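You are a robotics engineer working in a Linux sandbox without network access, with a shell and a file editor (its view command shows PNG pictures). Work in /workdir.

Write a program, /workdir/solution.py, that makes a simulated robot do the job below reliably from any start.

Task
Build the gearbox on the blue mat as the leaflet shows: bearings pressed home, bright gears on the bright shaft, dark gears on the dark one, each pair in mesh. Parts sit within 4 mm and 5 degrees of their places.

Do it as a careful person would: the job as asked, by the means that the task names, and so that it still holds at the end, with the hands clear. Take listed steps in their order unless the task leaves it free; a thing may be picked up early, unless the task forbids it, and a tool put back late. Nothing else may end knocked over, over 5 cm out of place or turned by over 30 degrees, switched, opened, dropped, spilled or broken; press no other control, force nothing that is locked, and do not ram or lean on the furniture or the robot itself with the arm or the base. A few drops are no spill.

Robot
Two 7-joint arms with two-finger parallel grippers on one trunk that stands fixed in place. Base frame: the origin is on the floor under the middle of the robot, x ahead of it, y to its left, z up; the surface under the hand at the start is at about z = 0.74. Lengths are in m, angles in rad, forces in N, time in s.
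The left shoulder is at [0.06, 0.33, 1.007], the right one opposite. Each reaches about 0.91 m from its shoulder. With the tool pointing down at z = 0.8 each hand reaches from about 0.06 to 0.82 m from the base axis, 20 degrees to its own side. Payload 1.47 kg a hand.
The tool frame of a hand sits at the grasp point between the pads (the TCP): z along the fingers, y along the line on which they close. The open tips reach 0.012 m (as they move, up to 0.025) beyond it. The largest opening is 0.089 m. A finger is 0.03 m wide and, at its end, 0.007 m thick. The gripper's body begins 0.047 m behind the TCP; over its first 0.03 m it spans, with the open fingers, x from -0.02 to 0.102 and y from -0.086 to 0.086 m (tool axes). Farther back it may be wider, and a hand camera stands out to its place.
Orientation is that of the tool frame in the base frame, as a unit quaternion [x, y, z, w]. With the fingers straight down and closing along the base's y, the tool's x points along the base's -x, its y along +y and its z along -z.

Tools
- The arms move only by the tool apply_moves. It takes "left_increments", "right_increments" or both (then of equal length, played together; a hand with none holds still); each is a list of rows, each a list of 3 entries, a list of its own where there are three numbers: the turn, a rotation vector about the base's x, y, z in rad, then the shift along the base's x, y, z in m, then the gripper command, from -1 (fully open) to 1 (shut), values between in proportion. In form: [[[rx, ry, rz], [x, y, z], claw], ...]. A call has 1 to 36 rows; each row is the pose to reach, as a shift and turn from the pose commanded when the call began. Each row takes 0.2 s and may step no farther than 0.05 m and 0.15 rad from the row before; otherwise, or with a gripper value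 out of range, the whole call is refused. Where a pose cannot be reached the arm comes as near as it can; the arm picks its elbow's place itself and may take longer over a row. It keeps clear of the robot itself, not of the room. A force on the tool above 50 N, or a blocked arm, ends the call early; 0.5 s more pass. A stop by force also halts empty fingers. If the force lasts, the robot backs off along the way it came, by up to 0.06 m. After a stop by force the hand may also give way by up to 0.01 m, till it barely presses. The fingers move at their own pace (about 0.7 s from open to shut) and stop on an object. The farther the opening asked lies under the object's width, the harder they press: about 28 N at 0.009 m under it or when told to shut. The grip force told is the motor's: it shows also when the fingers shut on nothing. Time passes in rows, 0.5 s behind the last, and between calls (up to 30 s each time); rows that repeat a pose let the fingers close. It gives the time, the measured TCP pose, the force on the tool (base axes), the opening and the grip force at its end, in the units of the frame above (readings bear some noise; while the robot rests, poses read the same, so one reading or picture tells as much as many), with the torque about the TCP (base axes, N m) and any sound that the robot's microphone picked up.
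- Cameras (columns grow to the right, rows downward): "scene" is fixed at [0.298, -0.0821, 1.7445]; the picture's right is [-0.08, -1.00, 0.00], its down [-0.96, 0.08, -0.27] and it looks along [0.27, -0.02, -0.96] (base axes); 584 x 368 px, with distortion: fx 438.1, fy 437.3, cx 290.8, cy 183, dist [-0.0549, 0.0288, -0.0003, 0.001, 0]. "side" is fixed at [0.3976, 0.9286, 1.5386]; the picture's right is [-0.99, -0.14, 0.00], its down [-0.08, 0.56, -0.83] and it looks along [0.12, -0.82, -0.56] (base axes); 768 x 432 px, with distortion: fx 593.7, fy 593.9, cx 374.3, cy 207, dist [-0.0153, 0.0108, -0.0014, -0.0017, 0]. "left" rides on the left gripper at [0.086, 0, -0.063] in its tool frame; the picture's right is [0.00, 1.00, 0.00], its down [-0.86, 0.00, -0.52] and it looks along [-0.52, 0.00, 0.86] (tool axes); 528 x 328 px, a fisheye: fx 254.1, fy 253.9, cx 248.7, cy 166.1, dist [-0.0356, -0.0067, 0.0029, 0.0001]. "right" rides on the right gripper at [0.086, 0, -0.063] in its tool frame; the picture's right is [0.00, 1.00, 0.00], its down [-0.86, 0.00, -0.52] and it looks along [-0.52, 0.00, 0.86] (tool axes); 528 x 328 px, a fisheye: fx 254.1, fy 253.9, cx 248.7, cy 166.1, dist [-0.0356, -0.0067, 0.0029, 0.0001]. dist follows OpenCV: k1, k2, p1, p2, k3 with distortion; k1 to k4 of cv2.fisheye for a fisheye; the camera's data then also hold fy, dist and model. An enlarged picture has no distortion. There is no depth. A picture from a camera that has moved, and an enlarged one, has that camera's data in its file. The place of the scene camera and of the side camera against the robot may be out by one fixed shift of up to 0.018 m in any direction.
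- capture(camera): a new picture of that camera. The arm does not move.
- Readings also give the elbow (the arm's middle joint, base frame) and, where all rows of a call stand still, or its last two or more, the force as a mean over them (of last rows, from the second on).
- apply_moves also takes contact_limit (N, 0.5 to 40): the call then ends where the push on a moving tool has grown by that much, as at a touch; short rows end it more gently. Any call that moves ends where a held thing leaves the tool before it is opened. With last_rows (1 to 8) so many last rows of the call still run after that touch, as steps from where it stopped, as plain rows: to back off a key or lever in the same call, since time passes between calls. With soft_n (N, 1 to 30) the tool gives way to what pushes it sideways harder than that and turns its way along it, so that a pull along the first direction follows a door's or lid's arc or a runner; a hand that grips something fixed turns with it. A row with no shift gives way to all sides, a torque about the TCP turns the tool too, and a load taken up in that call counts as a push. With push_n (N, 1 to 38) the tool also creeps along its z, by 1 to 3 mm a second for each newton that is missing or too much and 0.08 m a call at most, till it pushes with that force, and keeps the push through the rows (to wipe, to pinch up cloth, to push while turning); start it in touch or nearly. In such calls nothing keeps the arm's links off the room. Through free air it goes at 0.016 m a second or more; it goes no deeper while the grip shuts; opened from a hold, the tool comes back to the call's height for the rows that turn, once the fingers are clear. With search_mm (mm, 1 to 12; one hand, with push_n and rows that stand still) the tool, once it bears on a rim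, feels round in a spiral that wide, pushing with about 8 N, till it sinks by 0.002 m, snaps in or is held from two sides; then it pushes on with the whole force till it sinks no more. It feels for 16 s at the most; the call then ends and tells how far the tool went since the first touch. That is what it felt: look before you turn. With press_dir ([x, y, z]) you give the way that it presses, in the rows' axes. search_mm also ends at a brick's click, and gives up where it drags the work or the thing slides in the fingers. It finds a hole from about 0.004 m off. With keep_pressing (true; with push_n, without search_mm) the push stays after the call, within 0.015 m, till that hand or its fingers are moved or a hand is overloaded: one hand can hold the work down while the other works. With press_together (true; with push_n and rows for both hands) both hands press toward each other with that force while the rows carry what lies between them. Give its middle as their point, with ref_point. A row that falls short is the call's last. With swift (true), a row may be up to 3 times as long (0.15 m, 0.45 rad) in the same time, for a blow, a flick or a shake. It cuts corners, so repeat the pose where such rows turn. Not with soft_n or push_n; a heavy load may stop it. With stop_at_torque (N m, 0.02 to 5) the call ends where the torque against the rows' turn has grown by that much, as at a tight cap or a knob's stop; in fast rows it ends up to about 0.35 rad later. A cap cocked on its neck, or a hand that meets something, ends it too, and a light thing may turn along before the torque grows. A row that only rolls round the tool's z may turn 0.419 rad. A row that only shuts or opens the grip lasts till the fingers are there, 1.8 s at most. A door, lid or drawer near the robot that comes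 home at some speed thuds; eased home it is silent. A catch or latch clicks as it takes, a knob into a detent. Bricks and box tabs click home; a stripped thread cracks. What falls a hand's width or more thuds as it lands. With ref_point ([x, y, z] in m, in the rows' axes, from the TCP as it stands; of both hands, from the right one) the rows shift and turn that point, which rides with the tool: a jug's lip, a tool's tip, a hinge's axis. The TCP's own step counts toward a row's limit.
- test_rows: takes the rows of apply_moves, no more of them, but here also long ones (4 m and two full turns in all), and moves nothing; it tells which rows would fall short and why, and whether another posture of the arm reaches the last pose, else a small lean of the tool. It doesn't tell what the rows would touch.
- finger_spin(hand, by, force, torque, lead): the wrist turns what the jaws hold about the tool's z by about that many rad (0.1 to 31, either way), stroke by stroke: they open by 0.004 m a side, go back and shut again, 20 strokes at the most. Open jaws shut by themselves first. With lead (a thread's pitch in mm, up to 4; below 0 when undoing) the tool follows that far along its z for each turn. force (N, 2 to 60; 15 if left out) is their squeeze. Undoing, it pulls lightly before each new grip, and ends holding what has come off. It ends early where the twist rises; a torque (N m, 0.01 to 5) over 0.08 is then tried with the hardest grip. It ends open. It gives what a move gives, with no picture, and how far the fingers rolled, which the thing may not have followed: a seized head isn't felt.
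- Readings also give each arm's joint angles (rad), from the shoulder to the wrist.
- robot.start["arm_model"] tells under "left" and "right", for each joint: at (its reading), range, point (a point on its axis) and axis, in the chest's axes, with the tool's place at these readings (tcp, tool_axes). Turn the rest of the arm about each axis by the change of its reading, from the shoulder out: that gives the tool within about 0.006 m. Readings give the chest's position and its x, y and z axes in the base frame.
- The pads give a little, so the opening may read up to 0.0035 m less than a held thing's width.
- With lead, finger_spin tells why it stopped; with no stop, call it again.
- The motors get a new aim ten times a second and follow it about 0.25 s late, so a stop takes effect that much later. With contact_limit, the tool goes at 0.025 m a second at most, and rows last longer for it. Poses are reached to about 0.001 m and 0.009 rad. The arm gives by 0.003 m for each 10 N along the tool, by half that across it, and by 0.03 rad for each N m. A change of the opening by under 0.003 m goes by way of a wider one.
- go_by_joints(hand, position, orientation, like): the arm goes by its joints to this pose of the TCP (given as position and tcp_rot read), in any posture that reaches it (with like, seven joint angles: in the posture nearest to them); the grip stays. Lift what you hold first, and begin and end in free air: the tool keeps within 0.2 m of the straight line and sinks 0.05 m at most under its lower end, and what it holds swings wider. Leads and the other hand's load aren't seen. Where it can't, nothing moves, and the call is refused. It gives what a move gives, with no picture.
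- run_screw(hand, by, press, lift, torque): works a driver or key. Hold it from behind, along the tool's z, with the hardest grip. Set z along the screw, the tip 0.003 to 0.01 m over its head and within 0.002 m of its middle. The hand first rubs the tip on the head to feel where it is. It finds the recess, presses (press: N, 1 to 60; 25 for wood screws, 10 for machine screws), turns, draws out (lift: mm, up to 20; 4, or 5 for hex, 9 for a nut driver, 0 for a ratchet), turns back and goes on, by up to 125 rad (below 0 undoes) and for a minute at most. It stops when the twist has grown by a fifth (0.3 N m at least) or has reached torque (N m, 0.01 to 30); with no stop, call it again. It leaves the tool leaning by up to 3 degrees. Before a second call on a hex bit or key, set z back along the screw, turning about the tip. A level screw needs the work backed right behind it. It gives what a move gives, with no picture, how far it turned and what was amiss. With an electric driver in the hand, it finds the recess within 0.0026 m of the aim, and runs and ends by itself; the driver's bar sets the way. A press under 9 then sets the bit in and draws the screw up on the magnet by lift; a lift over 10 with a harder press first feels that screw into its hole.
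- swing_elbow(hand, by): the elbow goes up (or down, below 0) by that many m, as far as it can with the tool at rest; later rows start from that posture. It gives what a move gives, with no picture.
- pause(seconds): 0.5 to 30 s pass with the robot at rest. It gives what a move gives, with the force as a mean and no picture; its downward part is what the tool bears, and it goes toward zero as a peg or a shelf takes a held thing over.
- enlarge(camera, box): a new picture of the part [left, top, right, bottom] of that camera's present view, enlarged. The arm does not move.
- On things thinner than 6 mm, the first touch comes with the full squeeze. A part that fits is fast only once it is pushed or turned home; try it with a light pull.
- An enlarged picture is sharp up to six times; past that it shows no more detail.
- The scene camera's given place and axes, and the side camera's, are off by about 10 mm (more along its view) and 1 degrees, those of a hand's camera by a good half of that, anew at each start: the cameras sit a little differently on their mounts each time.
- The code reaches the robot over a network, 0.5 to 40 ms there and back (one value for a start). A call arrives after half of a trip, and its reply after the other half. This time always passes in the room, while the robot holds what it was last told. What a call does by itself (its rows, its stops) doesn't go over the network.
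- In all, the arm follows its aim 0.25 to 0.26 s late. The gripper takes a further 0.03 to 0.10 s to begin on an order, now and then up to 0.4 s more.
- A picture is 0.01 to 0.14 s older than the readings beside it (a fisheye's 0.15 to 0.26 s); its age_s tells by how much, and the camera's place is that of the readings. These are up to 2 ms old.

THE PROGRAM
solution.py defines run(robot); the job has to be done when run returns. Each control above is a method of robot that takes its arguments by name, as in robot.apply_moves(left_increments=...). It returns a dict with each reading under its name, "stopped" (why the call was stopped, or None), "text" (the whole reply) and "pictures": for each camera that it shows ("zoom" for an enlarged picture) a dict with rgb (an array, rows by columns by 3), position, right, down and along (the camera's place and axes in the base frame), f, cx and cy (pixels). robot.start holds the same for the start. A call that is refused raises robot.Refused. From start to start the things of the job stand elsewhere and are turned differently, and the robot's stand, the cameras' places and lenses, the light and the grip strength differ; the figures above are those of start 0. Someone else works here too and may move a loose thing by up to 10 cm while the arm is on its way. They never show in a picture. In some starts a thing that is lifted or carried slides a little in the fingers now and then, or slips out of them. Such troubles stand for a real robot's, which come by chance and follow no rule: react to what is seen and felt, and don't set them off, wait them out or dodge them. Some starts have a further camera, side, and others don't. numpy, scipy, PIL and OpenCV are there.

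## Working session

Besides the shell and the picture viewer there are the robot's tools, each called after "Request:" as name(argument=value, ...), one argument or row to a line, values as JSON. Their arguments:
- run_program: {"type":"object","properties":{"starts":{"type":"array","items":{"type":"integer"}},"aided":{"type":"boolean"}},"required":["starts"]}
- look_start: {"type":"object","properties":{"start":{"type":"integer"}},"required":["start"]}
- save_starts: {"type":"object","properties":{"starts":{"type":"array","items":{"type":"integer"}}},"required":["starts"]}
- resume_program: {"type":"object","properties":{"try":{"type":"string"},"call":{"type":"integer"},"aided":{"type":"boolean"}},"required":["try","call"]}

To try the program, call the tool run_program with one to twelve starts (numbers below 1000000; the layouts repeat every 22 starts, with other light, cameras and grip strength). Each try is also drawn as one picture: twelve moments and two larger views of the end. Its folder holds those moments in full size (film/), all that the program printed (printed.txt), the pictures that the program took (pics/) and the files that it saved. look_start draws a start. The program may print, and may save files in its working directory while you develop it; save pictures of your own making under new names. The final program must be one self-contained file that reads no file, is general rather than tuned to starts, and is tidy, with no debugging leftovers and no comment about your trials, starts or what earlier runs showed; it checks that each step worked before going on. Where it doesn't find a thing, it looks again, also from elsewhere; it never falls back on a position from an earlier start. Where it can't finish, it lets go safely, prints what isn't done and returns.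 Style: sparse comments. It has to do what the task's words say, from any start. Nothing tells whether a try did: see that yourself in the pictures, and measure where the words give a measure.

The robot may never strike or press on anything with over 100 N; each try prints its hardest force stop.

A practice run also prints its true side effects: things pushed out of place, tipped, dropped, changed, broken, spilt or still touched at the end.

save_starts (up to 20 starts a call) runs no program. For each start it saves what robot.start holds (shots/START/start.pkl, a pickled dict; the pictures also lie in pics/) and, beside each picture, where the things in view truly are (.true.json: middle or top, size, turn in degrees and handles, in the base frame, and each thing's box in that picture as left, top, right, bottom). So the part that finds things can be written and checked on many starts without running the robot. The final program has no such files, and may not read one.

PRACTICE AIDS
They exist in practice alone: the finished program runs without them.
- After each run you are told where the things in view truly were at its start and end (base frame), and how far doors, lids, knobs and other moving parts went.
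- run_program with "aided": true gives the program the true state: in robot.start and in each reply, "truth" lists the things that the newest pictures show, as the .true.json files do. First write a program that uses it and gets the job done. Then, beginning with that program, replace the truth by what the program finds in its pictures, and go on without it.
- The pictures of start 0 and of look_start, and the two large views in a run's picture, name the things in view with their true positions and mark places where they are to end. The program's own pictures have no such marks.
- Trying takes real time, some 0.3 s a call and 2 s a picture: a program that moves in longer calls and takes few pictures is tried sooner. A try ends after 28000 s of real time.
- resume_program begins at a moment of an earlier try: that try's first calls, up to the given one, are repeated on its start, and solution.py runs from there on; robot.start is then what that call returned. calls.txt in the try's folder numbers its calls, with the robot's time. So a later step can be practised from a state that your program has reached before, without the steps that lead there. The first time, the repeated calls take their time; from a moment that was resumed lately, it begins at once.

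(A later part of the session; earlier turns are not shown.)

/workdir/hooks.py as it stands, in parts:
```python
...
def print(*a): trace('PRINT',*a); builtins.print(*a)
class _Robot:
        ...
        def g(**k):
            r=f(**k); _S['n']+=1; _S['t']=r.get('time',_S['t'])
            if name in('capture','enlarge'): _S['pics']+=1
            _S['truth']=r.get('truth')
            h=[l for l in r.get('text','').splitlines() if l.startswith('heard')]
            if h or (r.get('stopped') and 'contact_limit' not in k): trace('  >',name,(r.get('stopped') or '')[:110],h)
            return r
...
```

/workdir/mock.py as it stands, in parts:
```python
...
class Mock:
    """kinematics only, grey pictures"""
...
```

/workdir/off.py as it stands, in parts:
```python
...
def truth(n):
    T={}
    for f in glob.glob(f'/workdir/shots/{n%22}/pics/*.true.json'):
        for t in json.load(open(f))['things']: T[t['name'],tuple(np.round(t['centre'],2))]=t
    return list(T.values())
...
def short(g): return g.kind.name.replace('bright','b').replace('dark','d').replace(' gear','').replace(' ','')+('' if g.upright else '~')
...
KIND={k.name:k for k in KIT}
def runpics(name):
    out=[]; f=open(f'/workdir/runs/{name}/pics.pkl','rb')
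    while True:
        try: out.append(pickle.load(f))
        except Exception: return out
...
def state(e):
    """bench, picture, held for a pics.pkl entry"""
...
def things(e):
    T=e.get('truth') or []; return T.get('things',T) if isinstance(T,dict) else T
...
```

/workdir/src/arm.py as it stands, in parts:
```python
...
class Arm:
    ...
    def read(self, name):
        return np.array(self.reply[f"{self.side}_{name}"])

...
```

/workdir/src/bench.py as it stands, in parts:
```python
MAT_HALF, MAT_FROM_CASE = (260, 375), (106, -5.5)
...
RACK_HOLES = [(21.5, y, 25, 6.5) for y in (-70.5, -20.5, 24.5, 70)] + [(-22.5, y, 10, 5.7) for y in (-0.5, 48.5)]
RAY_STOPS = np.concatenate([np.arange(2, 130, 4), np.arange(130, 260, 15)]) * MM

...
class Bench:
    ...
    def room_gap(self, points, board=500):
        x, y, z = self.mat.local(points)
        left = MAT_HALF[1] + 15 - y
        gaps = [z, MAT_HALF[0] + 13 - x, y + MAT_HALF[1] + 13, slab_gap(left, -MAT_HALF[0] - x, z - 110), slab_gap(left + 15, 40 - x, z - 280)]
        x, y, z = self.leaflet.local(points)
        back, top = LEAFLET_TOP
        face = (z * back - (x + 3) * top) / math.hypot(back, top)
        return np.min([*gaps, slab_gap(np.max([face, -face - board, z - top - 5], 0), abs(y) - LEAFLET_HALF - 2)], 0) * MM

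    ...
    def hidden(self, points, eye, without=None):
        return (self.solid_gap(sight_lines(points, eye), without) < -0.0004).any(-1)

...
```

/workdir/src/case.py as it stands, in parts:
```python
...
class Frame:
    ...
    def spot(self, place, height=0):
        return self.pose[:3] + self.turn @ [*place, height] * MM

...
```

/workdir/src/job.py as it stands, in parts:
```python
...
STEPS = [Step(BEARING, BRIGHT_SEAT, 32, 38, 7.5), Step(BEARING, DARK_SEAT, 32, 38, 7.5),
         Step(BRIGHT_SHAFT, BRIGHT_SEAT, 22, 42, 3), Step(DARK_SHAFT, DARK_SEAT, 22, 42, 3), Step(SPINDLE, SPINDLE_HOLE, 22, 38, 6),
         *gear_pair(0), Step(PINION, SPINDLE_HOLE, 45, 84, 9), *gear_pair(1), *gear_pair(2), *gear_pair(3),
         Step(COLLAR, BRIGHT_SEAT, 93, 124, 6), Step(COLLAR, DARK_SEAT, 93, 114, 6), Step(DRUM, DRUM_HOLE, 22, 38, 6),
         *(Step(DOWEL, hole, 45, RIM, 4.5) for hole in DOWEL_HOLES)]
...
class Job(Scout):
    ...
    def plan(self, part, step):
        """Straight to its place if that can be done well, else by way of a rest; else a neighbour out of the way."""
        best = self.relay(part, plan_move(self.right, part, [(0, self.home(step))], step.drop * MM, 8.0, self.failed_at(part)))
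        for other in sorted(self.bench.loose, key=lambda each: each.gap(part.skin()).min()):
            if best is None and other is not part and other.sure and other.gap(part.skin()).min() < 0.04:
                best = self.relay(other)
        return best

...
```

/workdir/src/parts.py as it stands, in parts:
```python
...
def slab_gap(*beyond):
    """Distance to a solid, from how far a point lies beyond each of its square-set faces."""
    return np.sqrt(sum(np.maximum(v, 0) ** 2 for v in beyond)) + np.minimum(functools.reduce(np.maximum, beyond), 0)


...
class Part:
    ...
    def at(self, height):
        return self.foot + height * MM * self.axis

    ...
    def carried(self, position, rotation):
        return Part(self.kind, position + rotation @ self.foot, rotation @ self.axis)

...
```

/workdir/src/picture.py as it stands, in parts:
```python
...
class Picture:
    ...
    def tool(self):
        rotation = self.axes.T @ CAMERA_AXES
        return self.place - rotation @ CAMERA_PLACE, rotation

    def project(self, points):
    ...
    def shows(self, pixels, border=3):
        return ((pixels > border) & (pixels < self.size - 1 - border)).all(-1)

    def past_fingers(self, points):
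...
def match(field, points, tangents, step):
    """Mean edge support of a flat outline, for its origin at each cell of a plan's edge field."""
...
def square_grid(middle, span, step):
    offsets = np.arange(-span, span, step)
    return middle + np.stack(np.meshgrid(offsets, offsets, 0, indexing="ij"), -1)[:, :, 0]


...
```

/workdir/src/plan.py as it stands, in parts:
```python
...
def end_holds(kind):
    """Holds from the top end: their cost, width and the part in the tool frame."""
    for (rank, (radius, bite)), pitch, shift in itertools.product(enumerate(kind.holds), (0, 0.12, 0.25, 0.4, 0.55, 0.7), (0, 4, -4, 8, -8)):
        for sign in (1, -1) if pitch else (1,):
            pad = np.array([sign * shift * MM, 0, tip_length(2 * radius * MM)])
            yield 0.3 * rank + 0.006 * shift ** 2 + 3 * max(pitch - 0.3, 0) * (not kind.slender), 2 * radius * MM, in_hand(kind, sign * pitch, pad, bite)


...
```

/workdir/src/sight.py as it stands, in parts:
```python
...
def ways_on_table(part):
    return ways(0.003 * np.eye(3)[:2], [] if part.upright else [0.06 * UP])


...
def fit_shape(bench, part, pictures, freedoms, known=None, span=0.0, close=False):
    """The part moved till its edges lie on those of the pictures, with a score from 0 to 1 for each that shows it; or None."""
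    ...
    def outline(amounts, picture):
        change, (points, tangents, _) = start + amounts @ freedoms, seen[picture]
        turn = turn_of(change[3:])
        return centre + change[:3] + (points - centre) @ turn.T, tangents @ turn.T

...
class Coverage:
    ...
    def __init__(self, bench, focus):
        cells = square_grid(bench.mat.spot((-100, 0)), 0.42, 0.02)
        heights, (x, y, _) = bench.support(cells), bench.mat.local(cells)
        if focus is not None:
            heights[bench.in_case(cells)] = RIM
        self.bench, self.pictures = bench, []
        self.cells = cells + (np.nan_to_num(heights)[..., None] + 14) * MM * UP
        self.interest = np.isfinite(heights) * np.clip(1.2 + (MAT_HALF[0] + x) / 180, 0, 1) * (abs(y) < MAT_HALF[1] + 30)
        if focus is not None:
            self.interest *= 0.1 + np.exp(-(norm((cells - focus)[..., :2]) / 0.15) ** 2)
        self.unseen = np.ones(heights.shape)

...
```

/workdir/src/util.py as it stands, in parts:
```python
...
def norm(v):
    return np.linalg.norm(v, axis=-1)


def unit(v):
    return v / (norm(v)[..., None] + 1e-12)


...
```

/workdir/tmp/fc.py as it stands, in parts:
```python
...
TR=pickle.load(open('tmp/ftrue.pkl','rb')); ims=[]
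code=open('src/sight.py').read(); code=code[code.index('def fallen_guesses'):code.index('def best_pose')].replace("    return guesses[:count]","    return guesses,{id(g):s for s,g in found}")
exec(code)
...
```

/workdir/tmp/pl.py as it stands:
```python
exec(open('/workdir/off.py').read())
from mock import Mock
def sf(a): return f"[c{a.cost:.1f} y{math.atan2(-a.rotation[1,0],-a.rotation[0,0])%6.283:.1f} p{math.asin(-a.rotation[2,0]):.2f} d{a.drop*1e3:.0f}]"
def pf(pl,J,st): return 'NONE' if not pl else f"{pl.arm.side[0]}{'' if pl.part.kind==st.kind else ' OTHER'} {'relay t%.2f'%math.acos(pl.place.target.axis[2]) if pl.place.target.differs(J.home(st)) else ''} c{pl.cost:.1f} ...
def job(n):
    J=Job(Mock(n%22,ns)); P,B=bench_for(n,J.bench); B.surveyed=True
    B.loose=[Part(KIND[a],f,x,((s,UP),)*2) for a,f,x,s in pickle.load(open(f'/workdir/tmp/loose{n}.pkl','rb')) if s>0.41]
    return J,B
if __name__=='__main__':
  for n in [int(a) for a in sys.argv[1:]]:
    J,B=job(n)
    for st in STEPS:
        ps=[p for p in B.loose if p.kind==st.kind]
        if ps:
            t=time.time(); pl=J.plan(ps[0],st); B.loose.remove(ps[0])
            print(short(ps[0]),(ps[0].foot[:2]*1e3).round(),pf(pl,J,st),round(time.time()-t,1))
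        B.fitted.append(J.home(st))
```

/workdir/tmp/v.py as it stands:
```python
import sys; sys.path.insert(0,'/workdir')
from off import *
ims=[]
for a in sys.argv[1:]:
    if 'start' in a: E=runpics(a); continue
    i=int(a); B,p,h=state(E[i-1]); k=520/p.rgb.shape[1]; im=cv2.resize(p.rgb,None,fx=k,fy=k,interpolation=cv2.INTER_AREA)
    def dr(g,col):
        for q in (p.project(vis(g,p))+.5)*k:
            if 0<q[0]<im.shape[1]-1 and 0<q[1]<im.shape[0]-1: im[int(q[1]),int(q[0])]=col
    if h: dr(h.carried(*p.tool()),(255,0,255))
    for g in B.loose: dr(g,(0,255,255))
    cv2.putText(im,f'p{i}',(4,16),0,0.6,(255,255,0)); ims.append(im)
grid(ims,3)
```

View /workdir/start0/pics/000_scene.png

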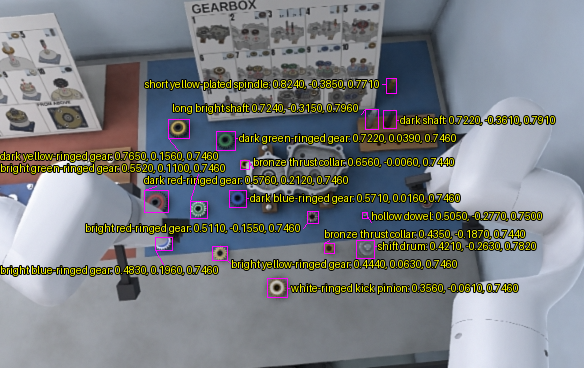

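View /workdir/start0/pics/000_side.png

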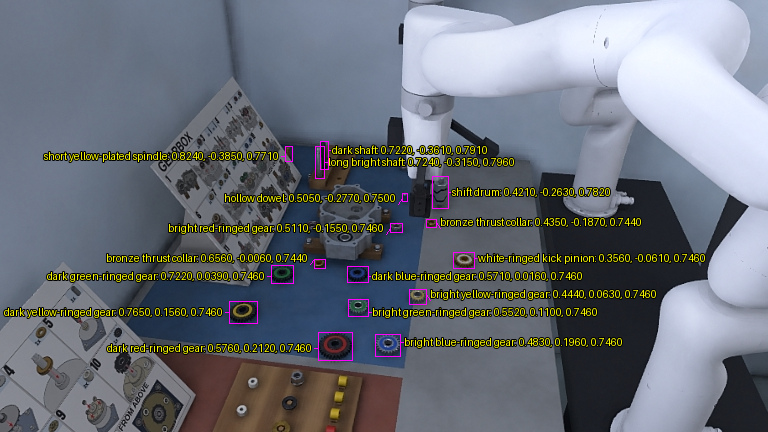

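```bash
cd /workdir && python - <<'E'
import re
p='src/bench.py'; s=open(p).read()
s=s.replace('''RAY_STOPS =''','''NEIGHBOURS = ((-205, 20, 403, 22), (-205, 20, 425, 55), (-260, 260, 590, 130), (50, 260, 470, 280))  # left of the mat: x, x, y, top
RAY_STOPS =''',1)
s=s.replace('''        left = MAT_HALF[1] + 15 - y
        gaps = [z, MAT_HALF[0] + 13 - x, y + MAT_HALF[1] + 13, slab_gap(left, -MAT_HALF[0] - x, z - 110), slab_gap(left + 15, 40 - x, z - 280)]
''','''        gaps = [z, MAT_HALF[0] + 13 - x, y + MAT_HALF[1] + 13]
        gaps += [slab_gap(np.maximum(near - x, x - far), edge - y, z - top) for near, far, edge, top in NEIGHBOURS]
''')
open(p,'w').write(s)
p='src/plan.py'; s=open(p).read()
s=s.replace("(0, 4, -4, 8, -8))","(0, 4, -4, 8, -8, 11, -11))")
open(p,'w').write(s)
p='src/sight.py'; s=open(p).read()
print([l for l in s.splitlines() if 'self.interest =' in l])
E
cat > tmp/a.py <<'E'
exec(open('/workdir/off.py').read())
from mock import Mock
import glob,json
# where do parts stand relative to the mat, in all saved starts
xs=[]
for n in range(22):
    T=truth(n)
    names=[t['name'] for t in T]
    if n==0: print(names)
    for t in T: xs.append((n,t['name'],*np.round(np.array(t['centre'])*1e3)))
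import collections
for n in range(22):
    a=[x for x in xs if x[0]==n]
    print(n,len(a),'ymax',max(a,key=lambda x:x[3])[1:],'xmin',min(a,key=lambda x:x[2])[1:])
E
timeout 100 python tmp/a.py
```

```text
['        self.interest = np.isfinite(heights) * np.clip(1.2 + (MAT_HALF[0] + x) / 180, 0, 1) * (abs(y) < MAT_HALF[1] + 30)']
['long bright shaft', 'dark shaft', 'short yellow-plated spindle', 'shift drum', 'bronze thrust collar', 'bronze thrust collar', 'hollow dowel', 'bright red-ringed gear', 'dark red-ringed gear', 'bright yellow-ringed gear', 'dark yellow-ringed gear', 'bright green-ringed gear', 'dark green-ringed gear', 'bright blue-ringed gear', 'dark blue-ringed gear', 'white-ringed kick pinion']
0 16 ymax ('dark red-ringed gear', 576.0, 212.0, 746.0) xmin ('white-ringed kick pinion', 356.0, -61.0, 746.0)
1 16 ymax ('bright green-ringed gear', 732.0, 228.0, 746.0) xmin ('bright blue-ringed gear', 404.0, -7.0, 746.0)
2 16 ymax ('dark yellow-ringed gear', 640.0, 171.0, 746.0) xmin ('dark blue-ringed gear', 349.0, 132.0, 746.0)
3 16 ymax ('dark yellow-ringed gear', 874.0, 205.0, 746.0) xmin ('hollow dowel', 386.0, -158.0, 750.0)
4 16 ymax ('dark blue-ringed gear', 381.0, 241.0, 746.0) xmin ('dark blue-ringed gear', 381.0, 241.0, 746.0)
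5 16 ymax ('bright green-ringed gear', 586.0, 256.0, 746.0) xmin ('dark yellow-ringed gear', 376.0, 173.0, 746.0)
6 16 ymax ('bright red-ringed gear', 618.0, 218.0, 746.0) xmin ('bright yellow-ringed gear', 416.0, 53.0, 746.0)
7 16 ymax ('bright green-ringed gear', 726.0, 278.0, 746.0) xmin ('dark red-ringed gear', 404.0, 85.0, 746.0)
8 16 ymax ('dark red-ringed gear', 384.0, 193.0, 746.0) xmin ('bronze thrust collar', 364.0, -164.0, 744.0)
9 16 ymax ('bright green-ringed gear', 644.0, 261.0, 746.0) xmin ('bright blue-ringed gear', 413.0, -82.0, 746.0)
10 16 ymax ('dark red-ringed gear', 568.0, 181.0, 746.0) xmin ('dark yellow-ringed gear', 461.0, -60.0, 746.0)
11 16 ymax ('dark green-ringed gear', 452.0, 279.0, 746.0) xmin ('dark red-ringed gear', 406.0, 65.0, 746.0)
12 16 ymax ('bright yellow-ringed gear', 530.0, 227.0, 746.0) xmin ('bronze thrust collar', 363.0, -328.0, 744.0)
13 16 ymax ('bright green-ringed gear', 677.0, 198.0, 746.0) xmin ('dark red-ringed gear', 315.0, 76.0, 746.0)
14 16 ymax ('dark yellow-ringed gear', 786.0, 230.0, 746.0) xmin ('bright blue-ringed gear', 398.0, -146.0, 746.0)
15 16 ymax ('bright green-ringed gear', 736.0, 254.0, 746.0) xmin ('dark red-ringed gear', 439.0, 207.0, 746.0)
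16 16 ymax ('dark red-ringed gear', 599.0, 174.0, 746.0) xmin ('dark blue-ringed gear', 387.0, -41.0, 746.0)
17 16 ymax ('dark blue-ringed gear', 464.0, 178.0, 746.0) xmin ('bronze thrust collar', 420.0, -232.0, 744.0)
18 16 ymax ('dark red-ringed gear', 560.0, 226.0, 746.0) xmin ('dark yellow-ringed gear', 426.0, -106.0, 746.0)
19 16 ymax ('bright red-ringed gear', 739.0, 107.0, 746.0) xmin ('dark red-ringed gear', 400.0, 24.0, 746.0)
20 16 ymax ('bright yellow-ringed gear', 794.0, 198.0, 746.0) xmin ('bronze thrust collar', 337.0, -299.0, 744.0)
21 16 ymax ('dark red-ringed gear', 525.0, 195.0, 746.0) xmin ('bright green-ringed gear', 319.0, 156.0, 746.0)
```

```bash
cd /workdir && python - <<'E'
p='src/sight.py'; s=open(p).read()
s=s.replace("np.isfinite(heights) * np.clip(1.2 + (MAT_HALF[0] + x) / 180, 0, 1) * (abs(y) < MAT_HALF[1] + 30)","np.isfinite(heights) * np.clip(1.2 + (MAT_HALF[0] + x) / 180, 0, 1) * np.clip(1 + (MAT_HALF[1] - y) / 120, 0, 1)")
s=s.replace("square_grid(bench.mat.spot((-100, 0)), 0.42, 0.02)","square_grid(bench.mat.spot((-100, 50)), 0.46, 0.02)")
open(p,'w').write(s)
E
cat > tmp/a.py <<'E'
exec(open('/workdir/tmp/pl.py').read().split("if __name__")[0])
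for name,p,idx in (('026_start0',144,17),('026_start14',78,None)):
    E=runpics(name); e=E[p-1]; B,pic,h=state(e); n=int(name.split('start')[1])
    J=Job(Mock(n%22,ns)); J.bench=J.left.bench=J.right.bench=B
    st=STEPS[len(B.fitted)]
    for part in [g for g in B.loose if g.kind==st.kind]:
        t=time.time(); pl=J.plan(part,st); print(name,short(part),part.centre*1e3,pf(pl,J,st),time.time()-t)
E
timeout 300 python tmp/a.py; grep -n "look 0.00" -B6 -A8 runs/026_start0/log.txt | cut -c1-330
```

```text
026_start0 dowel [ 752.09 -323.56  750.01] r  c2.1 [c2.1 y0.0 p-0.00 d0] [c0.0 y6.2 p-0.00 d0] 10.81947922706604
026_start14 dyellow [786.2  228.77 746.35] l relay t0.00 c3.4 [c0.3 y0.1 p0.12 d0] [c0.1 y0.1 p0.12 d0] 0.9351887702941895
219-526s #316 p110 STEP dark blue gear 0
220-529s #318 p111 loose collar(655,-5)0.88 dowel(505,-276)0.59 collar(434,-187)0.88 dblue(570,16)0.86 dowel(752,-323)0.70 shiftdrum(420,-262)0.55
221-529s #318 p111 plan dblue@[570.4  16.5 746. ] s0.86x4 right c0.1 [c0.0 yaw2.49 p-0.00 o51 d0.0] [c0.1 yaw1.70 p-0.00 o46 d0.0] held[ 0.  0. 26.] p0.00 out[0. 0.] to [ 604. -169.  821.] t0.00
222-533s #321 p112 hover dblue@[570.2  17.2 746.3] s0.78x1 [-0.23  0.76  0.25]
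223-533s #321 p112 joints [ 0.  0.  0.  0. -0. -0.  0.] [ 0.6   0.74 -0.    1.58 -0.    0.82  1.25]
224-537s #323 p112 gripped 41.00 41.00 [-0.1 -0.7  1.6] [ 0.6   0.73 -0.    1.58  0.    0.82  1.25]
225:537s #324 p113 held [ 0.25 -0.    0.52] look 0.00 [-0.25  0.   -0.52] 0.08
226-542s #328 p114 load 0.00 0.35 0.67 [-0.51 -0.23  1.04] -0.39
227-542s #328 p114 replanned [c0.0 yaw1.70 p-0.01 o46 d0.0] dblue@[ 603.8 -169.3  827. ]
228-544s #330 p115 load 0.67 0.66 0.67 [ 0.03  0.02 -0.05] -0.20
229-546s #332 p116 case offset [ 0.19  0.5  -0.06] 153 0.83
230-550s #333 p116 lowered False 0.00 [-0.06  0.4   0.4 ] [ 0.14 -0.03 -0.21]
231-552s #336 p117 case offset [-0.06  0.47 -0.65] 236 0.83
232-552s #336 p117 above dblue@[ 604.  -169.6  827.9] s0.76x1 [ 0.27 -0.34  0.87]
233-552s #336 p117 STEP collar 0
```

```bash
cd /workdir && cat > tmp/a.py <<'E'
exec(open('/workdir/off.py').read())
for name,p in (('026_start0',113),('026_start3',115)):
    E=runpics(name); e=E[p-1]; B,pic,h=state(e)
    part=h.carried(*pic.tool())
    points,tangents,sides=part.outline(pic.eye,True)
    a=sides>=0; b=pic.shows(pic.project(points)); c=pic.past_fingers(points); d=~B.hidden(points,pic.eye)
    print(name,a.sum(),(a&b).sum(),(a&b&c).sum(),(a&b&c&d).sum(),part.centre*1e3,[(short(g),(g.centre*1e3).round()) for g in B.loose], B.case.pose)
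    print(pic.size, pic.project(part.at(12)))
E
timeout 300 python tmp/a.py; python tmp/v.py 026_start0 112 113 114 026_start3 115
```

```text
026_start0 83 83 83 40 [569.4   16.62 746.78] [('collar', array([655.,  -5., 745.])), ('dowel', array([ 505., -276.,  750.])), ('collar', array([ 434., -187.,  745.])), ('dowel', array([ 752., -323.,  750.])), ('shiftdrum', array([ 420., -262.,  782.]))] [ 0.6  -0.13  0.74  0.  ]
[528 528] [276.03 271.83]
026_start3 81 81 65 0 [652.04  78.87 745.65] [('collar', array([ 660., -246.,  745.])), ('collar', array([ 589., -250.,  745.])), ('dowel', array([ 666., -341.,  750.])), ('dowel', array([ 385., -159.,  750.])), ('shiftdrum', array([ 643., -398.,  782.])), ('kickpinion', array([ 661., -247.,  746.]))] [ 0.65 -0.08  0.74  0.01]
[528 528] [259.79 276.32]
```

View /workdir/tmp/m.png

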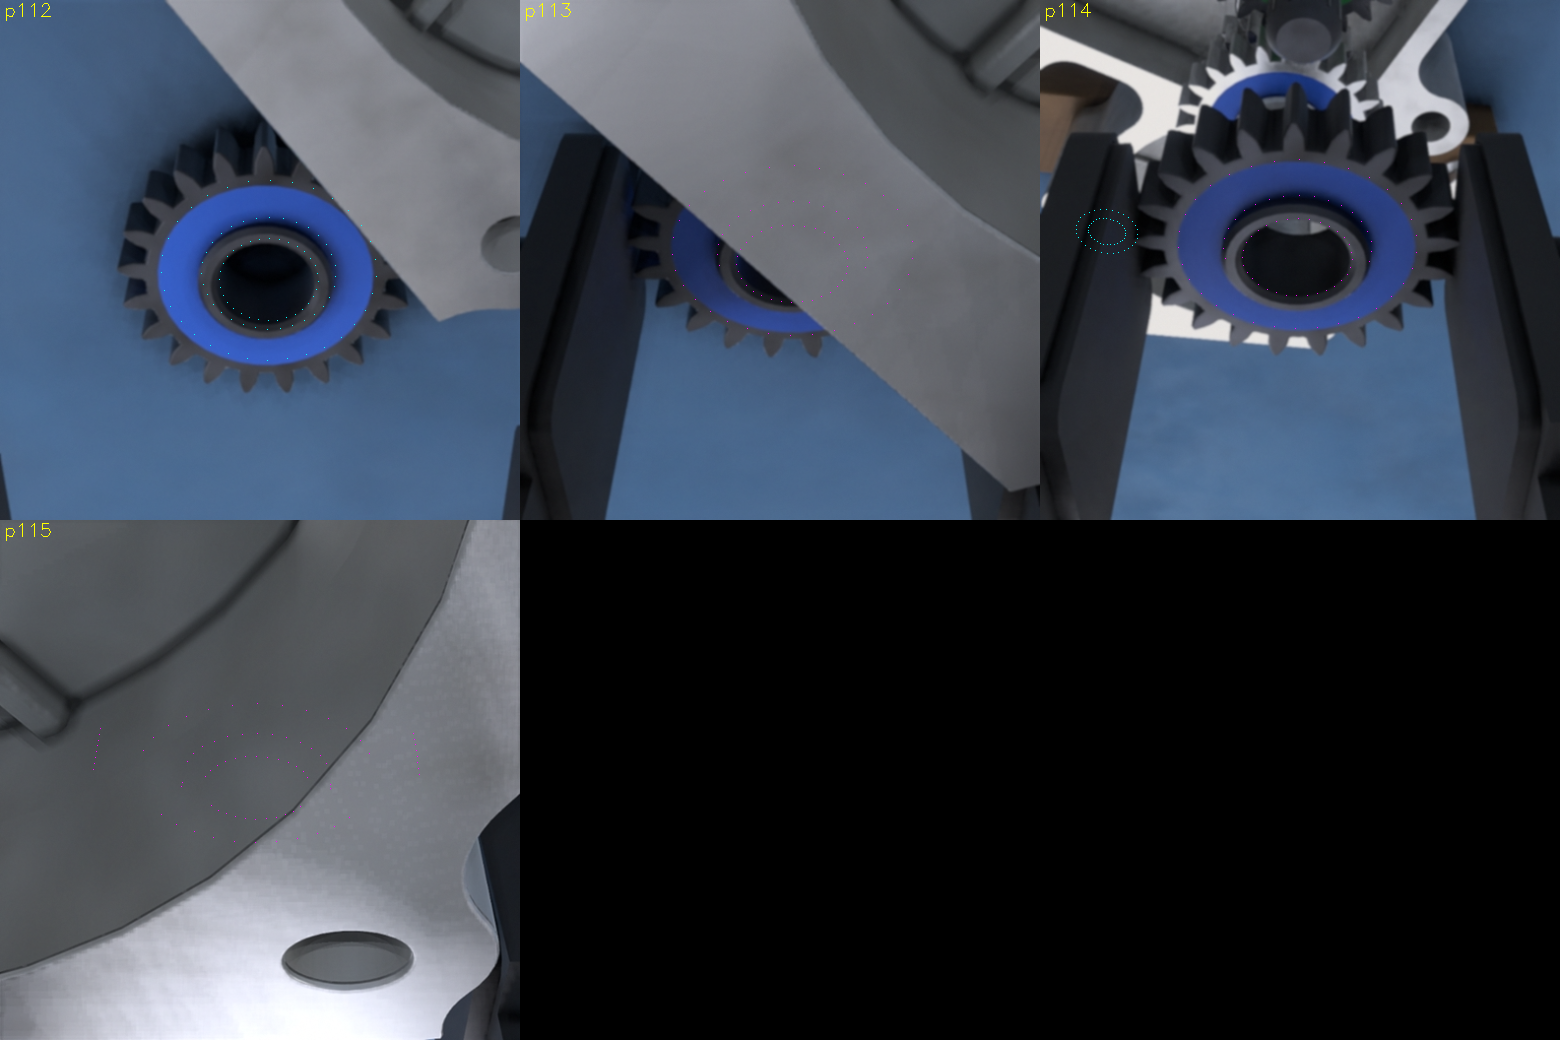

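```bash
cd /workdir && grep -n "STEP dark shaft" -A28 runs/026_start0/log.txt | cut -c1-250; python tmp/v.py 026_start0 40 41 42 43
```

```text
71:194s #109 p39 STEP dark shaft 0
72-196s #111 p40 loose collar(655,-6)0.87 dowel(505,-276)0.59 bred(511,-155)0.43 collar(436,-186)0.87 dblue(570,16)0.82 dgreen(721,39)0.79 spindle(824,-383)0.70 dshaft(722,-359)0.62 dowel(752,-323)0.68 dred(575,213)0.91 bblue(482,197)0.81 bgreen(552,
73-196s #111 p40 plan dshaft@[ 722.  -359.5  791. ] s0.62x4 right c0.0 [c0.0 yaw1.83 p-0.00 o23 d0.0] [c0.0 yaw1.83 p-0.00 o18 d0.0] held[ 0.  0. 93.] p0.00 out[0. 0.] to [ 604. -169.  762.] t0.00
74-200s #114 p41 hover dshaft@[ 721.9 -357.   791.5] s0.67x1 [-0.12  2.49  0.45]
75-200s #114 p41 joints [ 0.02  0.   -0.02 -0.01  0.01  0.   -0.  ] [-0.03  0.8  -0.02  1.25  0.01  1.1   1.26]
76-204s #116 p41 gripped 12.80 13.00 [-0.2 -0.2  0.1] [-0.03  0.8  -0.02  1.25  0.02  1.1   1.26]
77-204s #117 p42   truth dark shaft [ 3.05 -0.61  0.2 ] tilt 0
78-204s #117 p42 held [-0.15  0.   -0.26] look 0.63 [ 2.85  0.14 -0.23] 0.15
79-207s #120 p43   truth dark shaft [3.98 0.23 0.15] tilt 0
80-207s #120 p43 load 0.63 0.60 0.62 [-1.2  -0.14  1.37] 0.59
81-212s #122 p44   truth dark shaft [ 3.74  0.4  -0.05] tilt 0
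82-212s #122 p44 case offset [-0.02  0.37  0.64] 133 0.98
83-215s #123 p44 lowered True 20.64 [-0.82 -0.43  0.1 ] [ 0.16 -0.75 -0.82]
84-216s #125 p45   truth dark shaft [ 4.09  0.33 -0.15] tilt 0
85-216s #125 p45 load 0.63 0.56 0.56 [-0.1  -0.    0.06] 0.01
86-216s #126 p46   truth dark shaft [ 4.09  0.33 -0.05] tilt 0
87-216s #126 p46 case offset [0.13 0.64 0.27] 120 0.99
88-218s #127 p46 lowered True 20.22 [ 0.44 -0.5  -0.9 ] [ 0.28 -0.46 -0.14]
89-219s #129 p47   truth dark shaft [ 2.99  0.33 -0.11] tilt 0
90-219s #129 p47 load 0.63 0.60 0.60 [-0.59 -0.08  0.63] 0.36
91-219s #130 p48   truth dark shaft [ 3.95  0.58 -0.12] tilt 0
92-219s #130 p48 case offset [0.09 0.55 0.21] 120 0.98
93-222s #131 p48 lowered True 17.20 [-0.71  0.33  1.  ] [ 0.59 -0.28  0.25]
94-224s #132 p48 lowered False 0.00 [-0.55 -0.25  0.9 ] [ 0.39 -0.18  0.85]
95-227s #135 p49 case offset [-0.22  0.55 -0.77] 240 0.84
96-227s #135 p49 above dshaft@[ 603.9 -169.3  808.1] s0.57x1 [ 0.14 -0.04  0.05]
97-227s #135 p49 STEP spindle 0
98-230s #137 p50 loose collar(655,-6)0.87 dowel(505,-276)0.59 bred(511,-155)0.43 collar(436,-186)0.87 dblue(570,16)0.82 dgreen(721,39)0.79 spindle(824,-384)0.71 dowel(752,-323)0.70 dred(575,213)0.91 bblue(482,197)0.81 bgreen(552,111)0.66 byellow(444,
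99-230s #137 p50 plan spindle@[ 823.8 -383.8  771. ] s0.71x6 right c0.9 [c0.6 yaw0.13 p0.25 o23 d0.0] [c0.3 yaw0.65 p0.25 o18 d0.0] held[ 9.  0. 62.] p0.25 out[0. 0.] to [ 631. -208.  762.] t0.00
```

View /workdir/tmp/m.png

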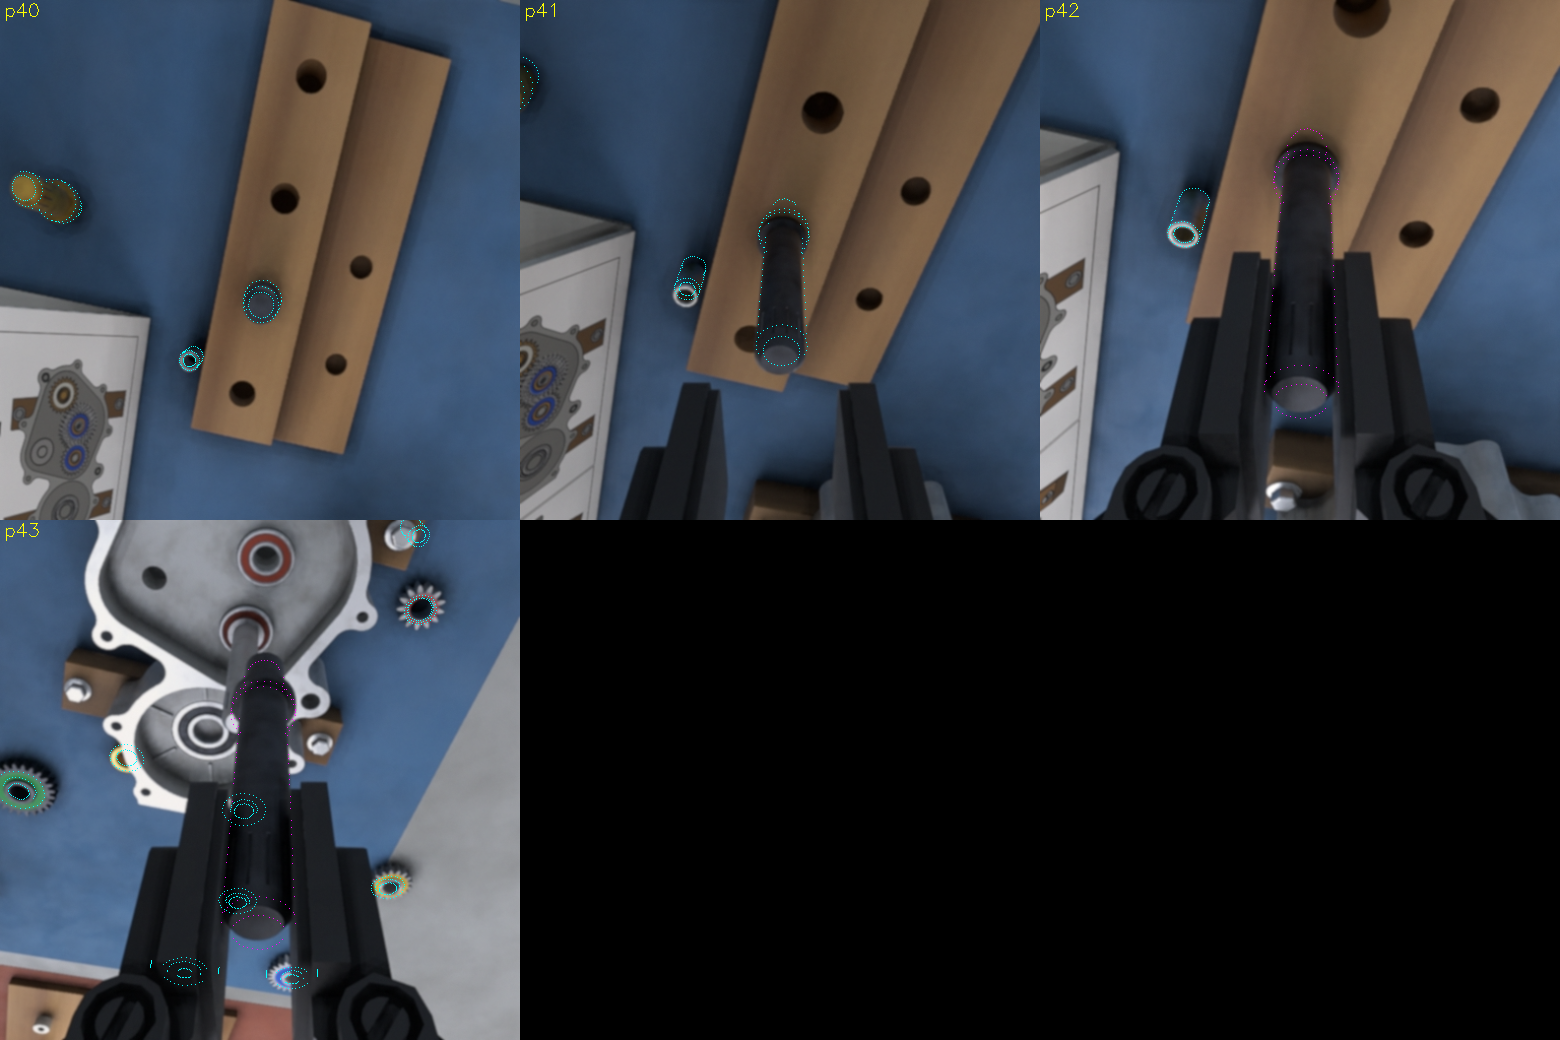

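```bash
cd /workdir && ls runs | tail -12; cat > tmp/a.py <<'E'
exec(open('/workdir/off.py').read())
import re
rows=[]
for d in sorted(glob.glob('/workdir/runs/026_*')):
    name=d.split('/')[-1]; E=runpics(name); L=open(d+'/log.txt').read().splitlines()
    for l in L:
        m=re.match(r'\d+s #\d+ p(\d+) held ',l)
        if not m: continue
        p=int(m[1]); eh,eg=E[p-2],E[p-1]
        if not eg['held']: continue
        k=KIND[eg['held'][0]]
        B,pg,h=state(eg); c=h.carried(*pg.tool())
        B,ph,_=state(eh)
        part=min(B.loose,key=lambda g:norm(g.centre-c.centre)+(g.kind!=k))
        if part.axis[2]<1: continue
        T=things(eg)
        if not T: continue
        t=min(T,key=lambda t:norm(np.array(t['centre'])-c.centre)); tc=np.array(t['centre'])
        if norm(tc-c.centre)>0.01: continue
        R=pg.tool()[1]; ax=unit(R[:,0]*[1,1,0])
        f=fit_shape(B,part,[ph],ways_on_table(part),part,0.004)
        f0=fit_shape(B,part,[ph],ways_on_table(part),part,0)
        g=fit_shape(B,c,[pg],ways_on_table(part),part,0.004,True)
        g0=fit_shape(B,part,[pg],ways_on_table(part),part,0.0,True)
        er=lambda x: np.nan if x is None else (x.centre-tc)@ax*1e3
        sc=lambda x: 0 if x is None else x.score
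        rows.append((k.name,name,p,er(part),er(f),er(f0),er(g),er(g0),sc(f),sc(f0),sc(g),sc(g0)))
for k in dict.fromkeys(r[0] for r in rows):
    A=np.array([r[3:] for r in rows if r[0]==k])
    print(f"{k:20s} n{len(A)} mean",np.nanmean(A[:,:5],0),'rms',np.sqrt(np.nanmean(A[:,:5]**2,0)))
for r in rows:
    if KIND[r[0]].slender: print(r[0],r[1][4:],r[2],np.array(r[3:]))
E
timeout 500 python tmp/a.py
```

```text
020_start14
021_start14
022_start14
023_start14
024_start15
025_start15
026_start0
026_start14
026_start2
026_start3
026_start7
026_start9
bright shaft         n6 mean [-0.04 -0.69 -0.51 -0.51 -0.25] rms [0.44 0.93 0.76 0.91 0.4 ]
dark shaft           n6 mean [-0.04 -1.11 -0.66  0.27 -0.4 ] rms [0.6  1.66 0.98 1.15 0.62]
spindle              n6 mean [-0.06 -0.17 -0.17 -0.89 -0.27] rms [0.57 0.56 0.56 1.77 0.56]
bright red gear      n7 mean [-0.07 -0.61 -0.59 -0.94 -0.16] rms [0.66 0.87 0.85 1.21 0.96]
dark red gear        n6 mean [-0.26 -0.82 -0.82 -1.2  -1.22] rms [0.54 1.01 1.01 1.53 1.4 ]
kick pinion          n1 mean [-0.34 -0.88 -0.88 -0.2  -0.68] rms [0.34 0.88 0.88 0.2  0.68]
bright yellow gear   n8 mean [ 0.34  0.19  0.11 -0.15 -0.15] rms [0.8  0.47 0.47 1.06 0.89]
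dark yellow gear     n7 mean [-0.53 -0.85 -0.85 -1.03 -0.95] rms [1.   1.01 1.02 1.33 1.28]
bright green gear    n6 mean [-0.4  -0.52 -0.52 -0.67 -0.97] rms [1.   0.97 0.98 1.29 1.6 ]
dark green gear      n5 mean [-0.27 -0.52 -0.52 -1.09 -1.1 ] rms [0.56 0.78 0.78 1.23 1.18]
bright blue gear     n5 mean [-0.68 -0.72 -0.72 -0.3  -0.97] rms [1.04 1.06 1.06 1.1  1.25]
dark blue gear       n5 mean [-0.04 -0.44 -0.44 -0.71 -0.6 ] rms [0.37 0.7  0.7  1.09 0.8 ]
collar               n10 mean [-0.02 -0.4  -0.4  -0.61 -0.64] rms [0.56 0.76 0.76 1.07 0.83]
shift drum           n4 mean [0.46 0.7  0.7  0.02 0.18] rms [0.83 0.83 0.83 0.63 0.5 ]
dowel                n10 mean [-0.14 -0.36 -0.36 -0.01 -0.55] rms [1.21 1.11 1.12 0.98 1.25]
bright shaft start0 36 [-0.4  -1.98 -1.57 -1.61 -0.24  0.69  0.72  0.55  0.45]
dark shaft start0 42 [-0.76 -3.46 -1.98 -0.49 -0.66  0.67  0.49  0.53  0.57]
spindle start0 52 [0.   0.08 0.07 0.41 0.05 0.65 0.64 0.61 0.64]
shift drum start0 132 [-0.16  0.05  0.05 -0.71 -0.21  0.44  0.44  0.48  0.55]
dowel start0 138 [-0.18 -0.08 -0.08 -1.15 -0.93  0.7   0.7   0.55  0.57]
bright shaft start14 37 [ 0.01  0.01  0.01 -1.06 -0.09  0.7   0.7   0.61  0.49]
dark shaft start14 43 [ 0.21 -0.85 -0.75  0.2   0.04  0.64  0.64  0.63  0.47]
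spindle start14 49 [-0.46 -0.88 -0.88 -1.75 -0.89  0.65  0.65  0.45  0.46]
bright shaft start2 43 [-0.31 -0.65 -0.65 -0.8  -0.84  0.77  0.77  0.66  0.55]
dark shaft start2 51 [-0.19 -1.69 -0.56 -0.07 -0.66  0.69  0.51  0.66  0.61]
spindle start2 57 [-0.65 -0.73 -0.74 -1.   -0.5   0.73  0.73  0.65  0.67]
shift drum start2 142 [-0.19  0.54  0.51  0.12 -0.21  0.43  0.42  0.43  0.13]
dowel start2 150 [-0.34 -0.2  -0.21  0.16 -0.53  0.7   0.7   0.56  0.63]
dowel start2 158 [ 0.49 -0.18 -0.18  1.36 -0.2   0.66  0.66  0.45  0.43]
bright shaft start3 39 [ 0.48 -0.55  0.13  0.39  0.1   0.64  0.57  0.57  0.44]
dark shaft start3 45 [1.01 0.17 0.2  2.66 0.32 0.66 0.66 0.53 0.54]
spindle start3 51 [-0.45 -0.34 -0.34 -0.83 -0.73  0.74  0.74  0.52  0.62]
shift drum start3 134 [1.46 1.12 1.12 0.98 0.94 0.56 0.56 0.49 0.34]
dowel start3 146 [-0.13 -0.25 -0.25 -1.22 -1.08  0.55  0.55  0.64  0.65]
dowel start3 162 [-2.25 -2.65 -2.65 -0.51 -1.89  0.55  0.55  0.44  0.49]
dowel start3 237 [-2.37 -2.08 -2.09 -0.68 -2.73  0.62  0.61  0.59  0.31]
bright shaft start7 38 [-0.57 -0.63 -0.63 -0.44 -0.44  0.75  0.75  0.43  0.36]
dark shaft start7 47 [-0.66 -0.95 -0.95 -0.75 -1.09  0.7   0.7   0.59  0.56]
spindle start7 55 [ 0.16  0.2   0.2  -3.49 -0.11  0.74  0.74  0.35  0.62]
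shift drum start7 141 [ 0.74  1.11  1.11 -0.31  0.17  0.42  0.42  0.27  0.27]
dowel start7 150 [ 0.37  0.26  0.26  0.96 -0.54  0.73  0.73  0.63  0.6 ]
dowel start7 158 [0.62 0.43 0.43 1.1  0.45 0.68 0.68 0.61 0.61]
bright shaft start9 45 [ 0.57 -0.35 -0.36  0.47  0.02  0.74  0.74  0.55  0.48]
dark shaft start9 54 [ 0.15  0.09  0.09  0.05 -0.34  0.71  0.71  0.56  0.52]
spindle start9 60 [1.05 0.65 0.64 1.3  0.56 0.69 0.7  0.59 0.59]
dowel start9 151 [1.48 0.7  0.71 0.96 0.98 0.74 0.74 0.53 0.33]
dowel start9 159 [ 0.92  0.42  0.42 -1.06  0.92  0.64  0.64  0.58  0.14]
```

```bash
cd /workdir && awk '/STEP dowel/{c++} c>=1' runs/026_start3/log.txt | grep -v "case offset\|joints" | cut -c1-170 | awk 'NR<=75 || NR>225' | head -130
```

```text
692s #412 p143 STEP dowel 0
699s #414 p144 loose dowel(667,-340)0.74 dowel(385,-159)0.65
699s #414 p144 plan dowel@[ 666.7 -340.1  750.1] s0.74x12 right c0.2 [c0.1 yaw1.05 p-0.00 o20 d0.0] [c0.1 yaw1.83 p-0.00 o14 d0.0] held[ 0.  0. 36.] p0.00 out[0. 0.] to [
703s #417 p145 hover dowel@[ 666.8 -340.2  750.3] s0.55x1 [ 0.06 -0.09  0.24]
707s #419 p145 gripped 9.80 10.00 [ 0.  -0.4  0.2] [ 0.16  0.71 -0.22  1.62  0.2   0.84  1.96]
707s #420 p146 held [-0.21  0.   -0.34] look 0.65 [-0.12 -0.31 -0.52] -0.21
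711s #424 p147 load 0.65 0.58 0.59 [-0.14 -0.01  0.12] 0.03
718s #427 p148 lowered True 8.57 [-0.23 -0.68 -0.2 ] [1.72 0.19 0.66]
719s #429 p149 load 0.65 0.59 0.59 [-0.    0.01 -0.02] -0.01
722s #431 p150 lowered True 9.75 [-0.53 -0.35 -0.6 ] [ 0.52 -0.08 -0.57]
722s #433 p151 load 0.65 0.58 0.58 [ 0.02  0.01 -0.04] 0.03
725s #435 p152 lowered True 9.44 [0.62 0.79 0.3 ] [ 0.91 -0.06 -0.18]
726s #437 p153 load 0.65 0.59 0.59 [-0.01  0.    0.  ] -0.00
729s #439 p154 lowered True 9.20 [ 0.03 -0.1  -0.3 ] [ 0.97  0.04 -0.23]
729s #441 p155 load 0.65 0.56 0.59 [-0.23 -0.02  0.2 ] 0.27
732s #443 p156 lowered True 8.80 [-1.2  -2.08  0.21] [ 0.36 -0.68  0.38]
733s #445 p157 load 0.65 0.55 0.56 [-0.01  0.01 -0.02] 0.04
736s #447 p158 lowered False 0.00 [-2.26 -2.38 -1.09] [ 0.4  -0.39  0.48]
738s #450 p159 above dowel@[611.8 -56.2 795.7] s0.64x1 [-0.15 -0.34  0.6 ]
738s #450 p159 STEP dowel 0
741s #452 p160 loose dowel(385,-157)0.59
741s #452 p160 plan dowel@[ 385.4 -156.8  750.1] s0.59x4 right c0.0 [c0.0 yaw1.83 p-0.00 o20 d0.0] [c0.0 yaw1.83 p-0.00 o14 d0.0] held[ 0.  0. 36.] p0.00 out[0. 0.] to [ 
744s #455 p161 hover dowel@[ 385.3 -156.6  750.3] s0.55x1 [-0.05  0.24  0.25]
748s #457 p161 gripped 9.50 10.00 [ 0.5 -0.3  0.3] [ 0.59  0.06 -0.1   2.62  0.02  0.46  1.78]
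748s #458 p162   truth hollow dowel [ 2.16 -0.94  1.41] tilt 1
748s #458 p162 held [-0.33  0.    1.08] look 0.45 [ 1.01 -0.55 -0.12] 0.58
753s #461 p163   truth hollow dowel [ 2.78 -0.55 -0.07] tilt 1
753s #461 p163 load 0.45 0.46 0.47 [-0.27  0.    0.37] 0.17
757s #463 p164   truth hollow dowel [ 2.51 -1.05  0.54] tilt 1
760s #464 p164 lowered True 8.68 [-0.78  0.21 -0.  ] [1.32 0.83 0.59]
761s #466 p165   truth hollow dowel [ 2.58 -0.21  0.24] tilt 1
761s #466 p165 load 0.45 0.53 0.54 [0.02 0.02 0.05] 0.16
761s #467 p166   truth hollow dowel [ 2.84 -1.16  0.25] tilt 1
764s #468 p166 lowered True 9.49 [-0.55 -0.25 -0.8 ] [ 0.62 -0.09 -0.33]
764s #470 p167   truth hollow dowel [ 2.69 -0.61  0.15] tilt 1
764s #470 p167 load 0.45 0.53 0.54 [-0.76  0.02  0.78] 0.75
764s #471 p168   truth hollow dowel [ 2.59 -0.63  0.15] tilt 1
767s #472 p168 lowered True 9.41 [ 0.22 -0.05 -0.4 ] [ 1.04 -0.49 -0.15]
768s #474 p169   truth hollow dowel [ 2.73 -0.37  0.14] tilt 1
768s #474 p169 load 0.45 0.53 0.51 [ 0.12 -0.08 -0.04] 0.25
768s #475 p170   truth hollow dowel [ 2.73 -0.37  0.14] tilt 1
770s #476 p170 lowered True 9.32 [ 0.7  0.5 -0.3] [ 0.73 -0.39  0.04]
771s #478 p171   truth hollow dowel [ 2.62 -0.72  0.15] tilt 1
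771s #478 p171 load 0.45 0.48 0.50 [-1.04  0.04  0.93] -0.03
771s #479 p172   truth hollow dowel [ 2.62 -0.73  0.15] tilt 1
774s #480 p172 lowered True 9.04 [ 1.01  0.48 -0.7 ] [0.54 0.41 0.22]
775s #482 p173   truth hollow dowel [ 2.85 -0.89  0.24] tilt 1
775s #482 p173 load 0.45 0.52 0.55 [-0.75  0.03  0.71] 0.44
775s #483 p174   truth hollow dowel [ 2.85 -0.89  0.24] tilt 1
777s #484 p174 lowered True 8.85 [-1.21 -0.12 -0.3 ] [ 0.55 -0.58  0.31]
778s #486 p175   truth hollow dowel [ 2.58 -0.92  0.46] tilt 1
778s #486 p175 load 0.45 0.49 0.50 [-0.7   0.    0.62] 0.42
778s #487 p176   truth hollow dowel [ 2.58 -0.91  0.46] tilt 1
781s #488 p176 lowered True 8.89 [-0.36  0.94  0.5 ] [ 1.01 -0.31  0.18]
782s #490 p177   truth hollow dowel [ 3.04 -0.62  0.28] tilt 1
782s #490 p177 load 0.45 0.53 0.55 [-0.11  0.03  0.1 ] 0.73
782s #491 p178   truth hollow dowel [ 3.03 -0.61  0.27] tilt 1
784s #492 p178 lowered True 9.03 [-0.89 -0.55 -0.1 ] [ 0.64 -0.51  0.23]
785s #494 p179   truth hollow dowel [ 2.7  -0.97  0.26] tilt 1
785s #494 p179 load 0.45 0.50 0.50 [-0.99 -0.06  0.89] 0.75
785s #495 p180   truth hollow dowel [ 2.71 -0.97  0.26] tilt 1
788s #496 p180 lowered True 8.86 [-0.37 -0.93 -0.4 ] [ 0.6  -0.61  0.3 ]
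789s #498 p181   truth hollow dowel [ 2.71 -0.26  0.35] tilt 1
789s #498 p181 load 0.45 0.50 0.52 [-0.4   0.02  0.38] 0.64
789s #499 p182   truth hollow dowel [ 2.8  -0.24  0.35] tilt 1
792s #500 p182 lowered True 8.88 [ 1.15 -0.01 -1.6 ] [0.62 0.6  0.28]
792s #502 p183   truth hollow dowel [ 2.69 -0.87  0.17] tilt 1
792s #502 p183 load 0.45 0.50 0.53 [ 0.36  0.22 -0.37] -0.42
792s #503 p184   truth hollow dowel [ 2.78 -0.85  0.17] tilt 1
795s #504 p184 lowered True 9.92 [0.07 0.12 0.1 ] [ 0.91  0.49 -0.55]
796s #506 p185   truth hollow dowel [ 2.57 -0.95  0.15] tilt 1
796s #506 p185 load 0.45 0.52 0.55 [ 0.54  0.22 -0.54] -0.54
796s #507 p186   truth hollow dowel [ 2.57 -0.95  0.15] tilt 1
798s #508 p186 lowered True 9.42 [-0.57  0.57 -0.4 ] [ 0.64 -0.59 -0.16]
799s #510 p187   truth hollow dowel [ 2.35 -0.49  0.05] tilt 0
```

```bash
cd /workdir && python tmp/v.py 026_start3 160 161 162 163 164 165; grep -v "case offset\|joints" runs/026_start3/log.txt | tail -22 | cut -c1-200
```

```text
881s #602 p232   truth hollow dowel [ 2.83 -0.43  0.2 ] tilt 0
881s #602 p232 load 0.58 0.54 0.50 [ 0.55  0.08 -0.54] -0.40
883s #603 p232 PRINT The dowel: it would not go in.
884s #605 p233   truth hollow dowel [ 2.78 -0.55  0.32] tilt 0
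884s #605 p233 load 0.58 0.54 0.48 [ 0.36  0.06 -0.31] -0.15
884s #605 p233 replanned [c0.0 yaw1.83 p-0.00 o14 d0.0] dowel@[527.6 -20.8 750.1]
888s #608 p234   truth hollow dowel [ 2.66 -1.    0.08] tilt 0
888s #608 p234 load 0.58 0.60 0.56 [ 0.56  0.11 -0.54] -0.34
892s #609 p234 lowered True 1.77 [-0.18 -0.88 -0.5 ] [ 0.3  -0.11 -0.  ]
895s #611 p234 STEP dowel 1
897s #613 p235 loose dowel(528,-22)0.57
897s #613 p235 plan dowel@[527.7 -22.2 750.1] s0.57x3 right c0.0 [c0.0 yaw1.83 p-0.00 o20 d0.0] [c0.0 yaw1.83 p-0.00 o14 d0.0] held[ 0.  0. 36.] p0.00 out[0. 0.] to [ 710. -179.  785.] t0.00
900s #616 p236 hover dowel@[528.2 -22.5 750.3] s0.61x1 [ 0.5  -0.34  0.26]
904s #618 p236 gripped 9.80 10.00 [ 0.2 -0.1 -0.4] [ 0.59  0.56 -0.01  1.85  0.01  0.73  1.89]
904s #619 p237   truth hollow dowel [ 3.33 -0.46  1.95] tilt 0
904s #619 p237 held [1.42 0.   1.62] look 0.61 [ 0.45 -0.28 -0.84] 0.02
906s #620 p237 replanned [c0.0 yaw1.83 p0.00 o14 d0.0] dowel@[ 709.7 -179.3  795.1]
909s #623 p238 load 0.61 0.52 0.51 [-0.06 -0.03  0.11] -0.04
916s #626 p239 lowered False 0.00 [ 0.23  0.68 -0.4 ] [ 0.03 -0.   -0.12]
919s #629 p240 above dowel@[ 709.7 -179.5  796.1] s0.65x1 [ 0.02 -0.19  1.07]
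919s #629 p240 PRINT The gearbox is built.
923s #630 p240 END real 1659.73 cpu 116.86 MB 257
```

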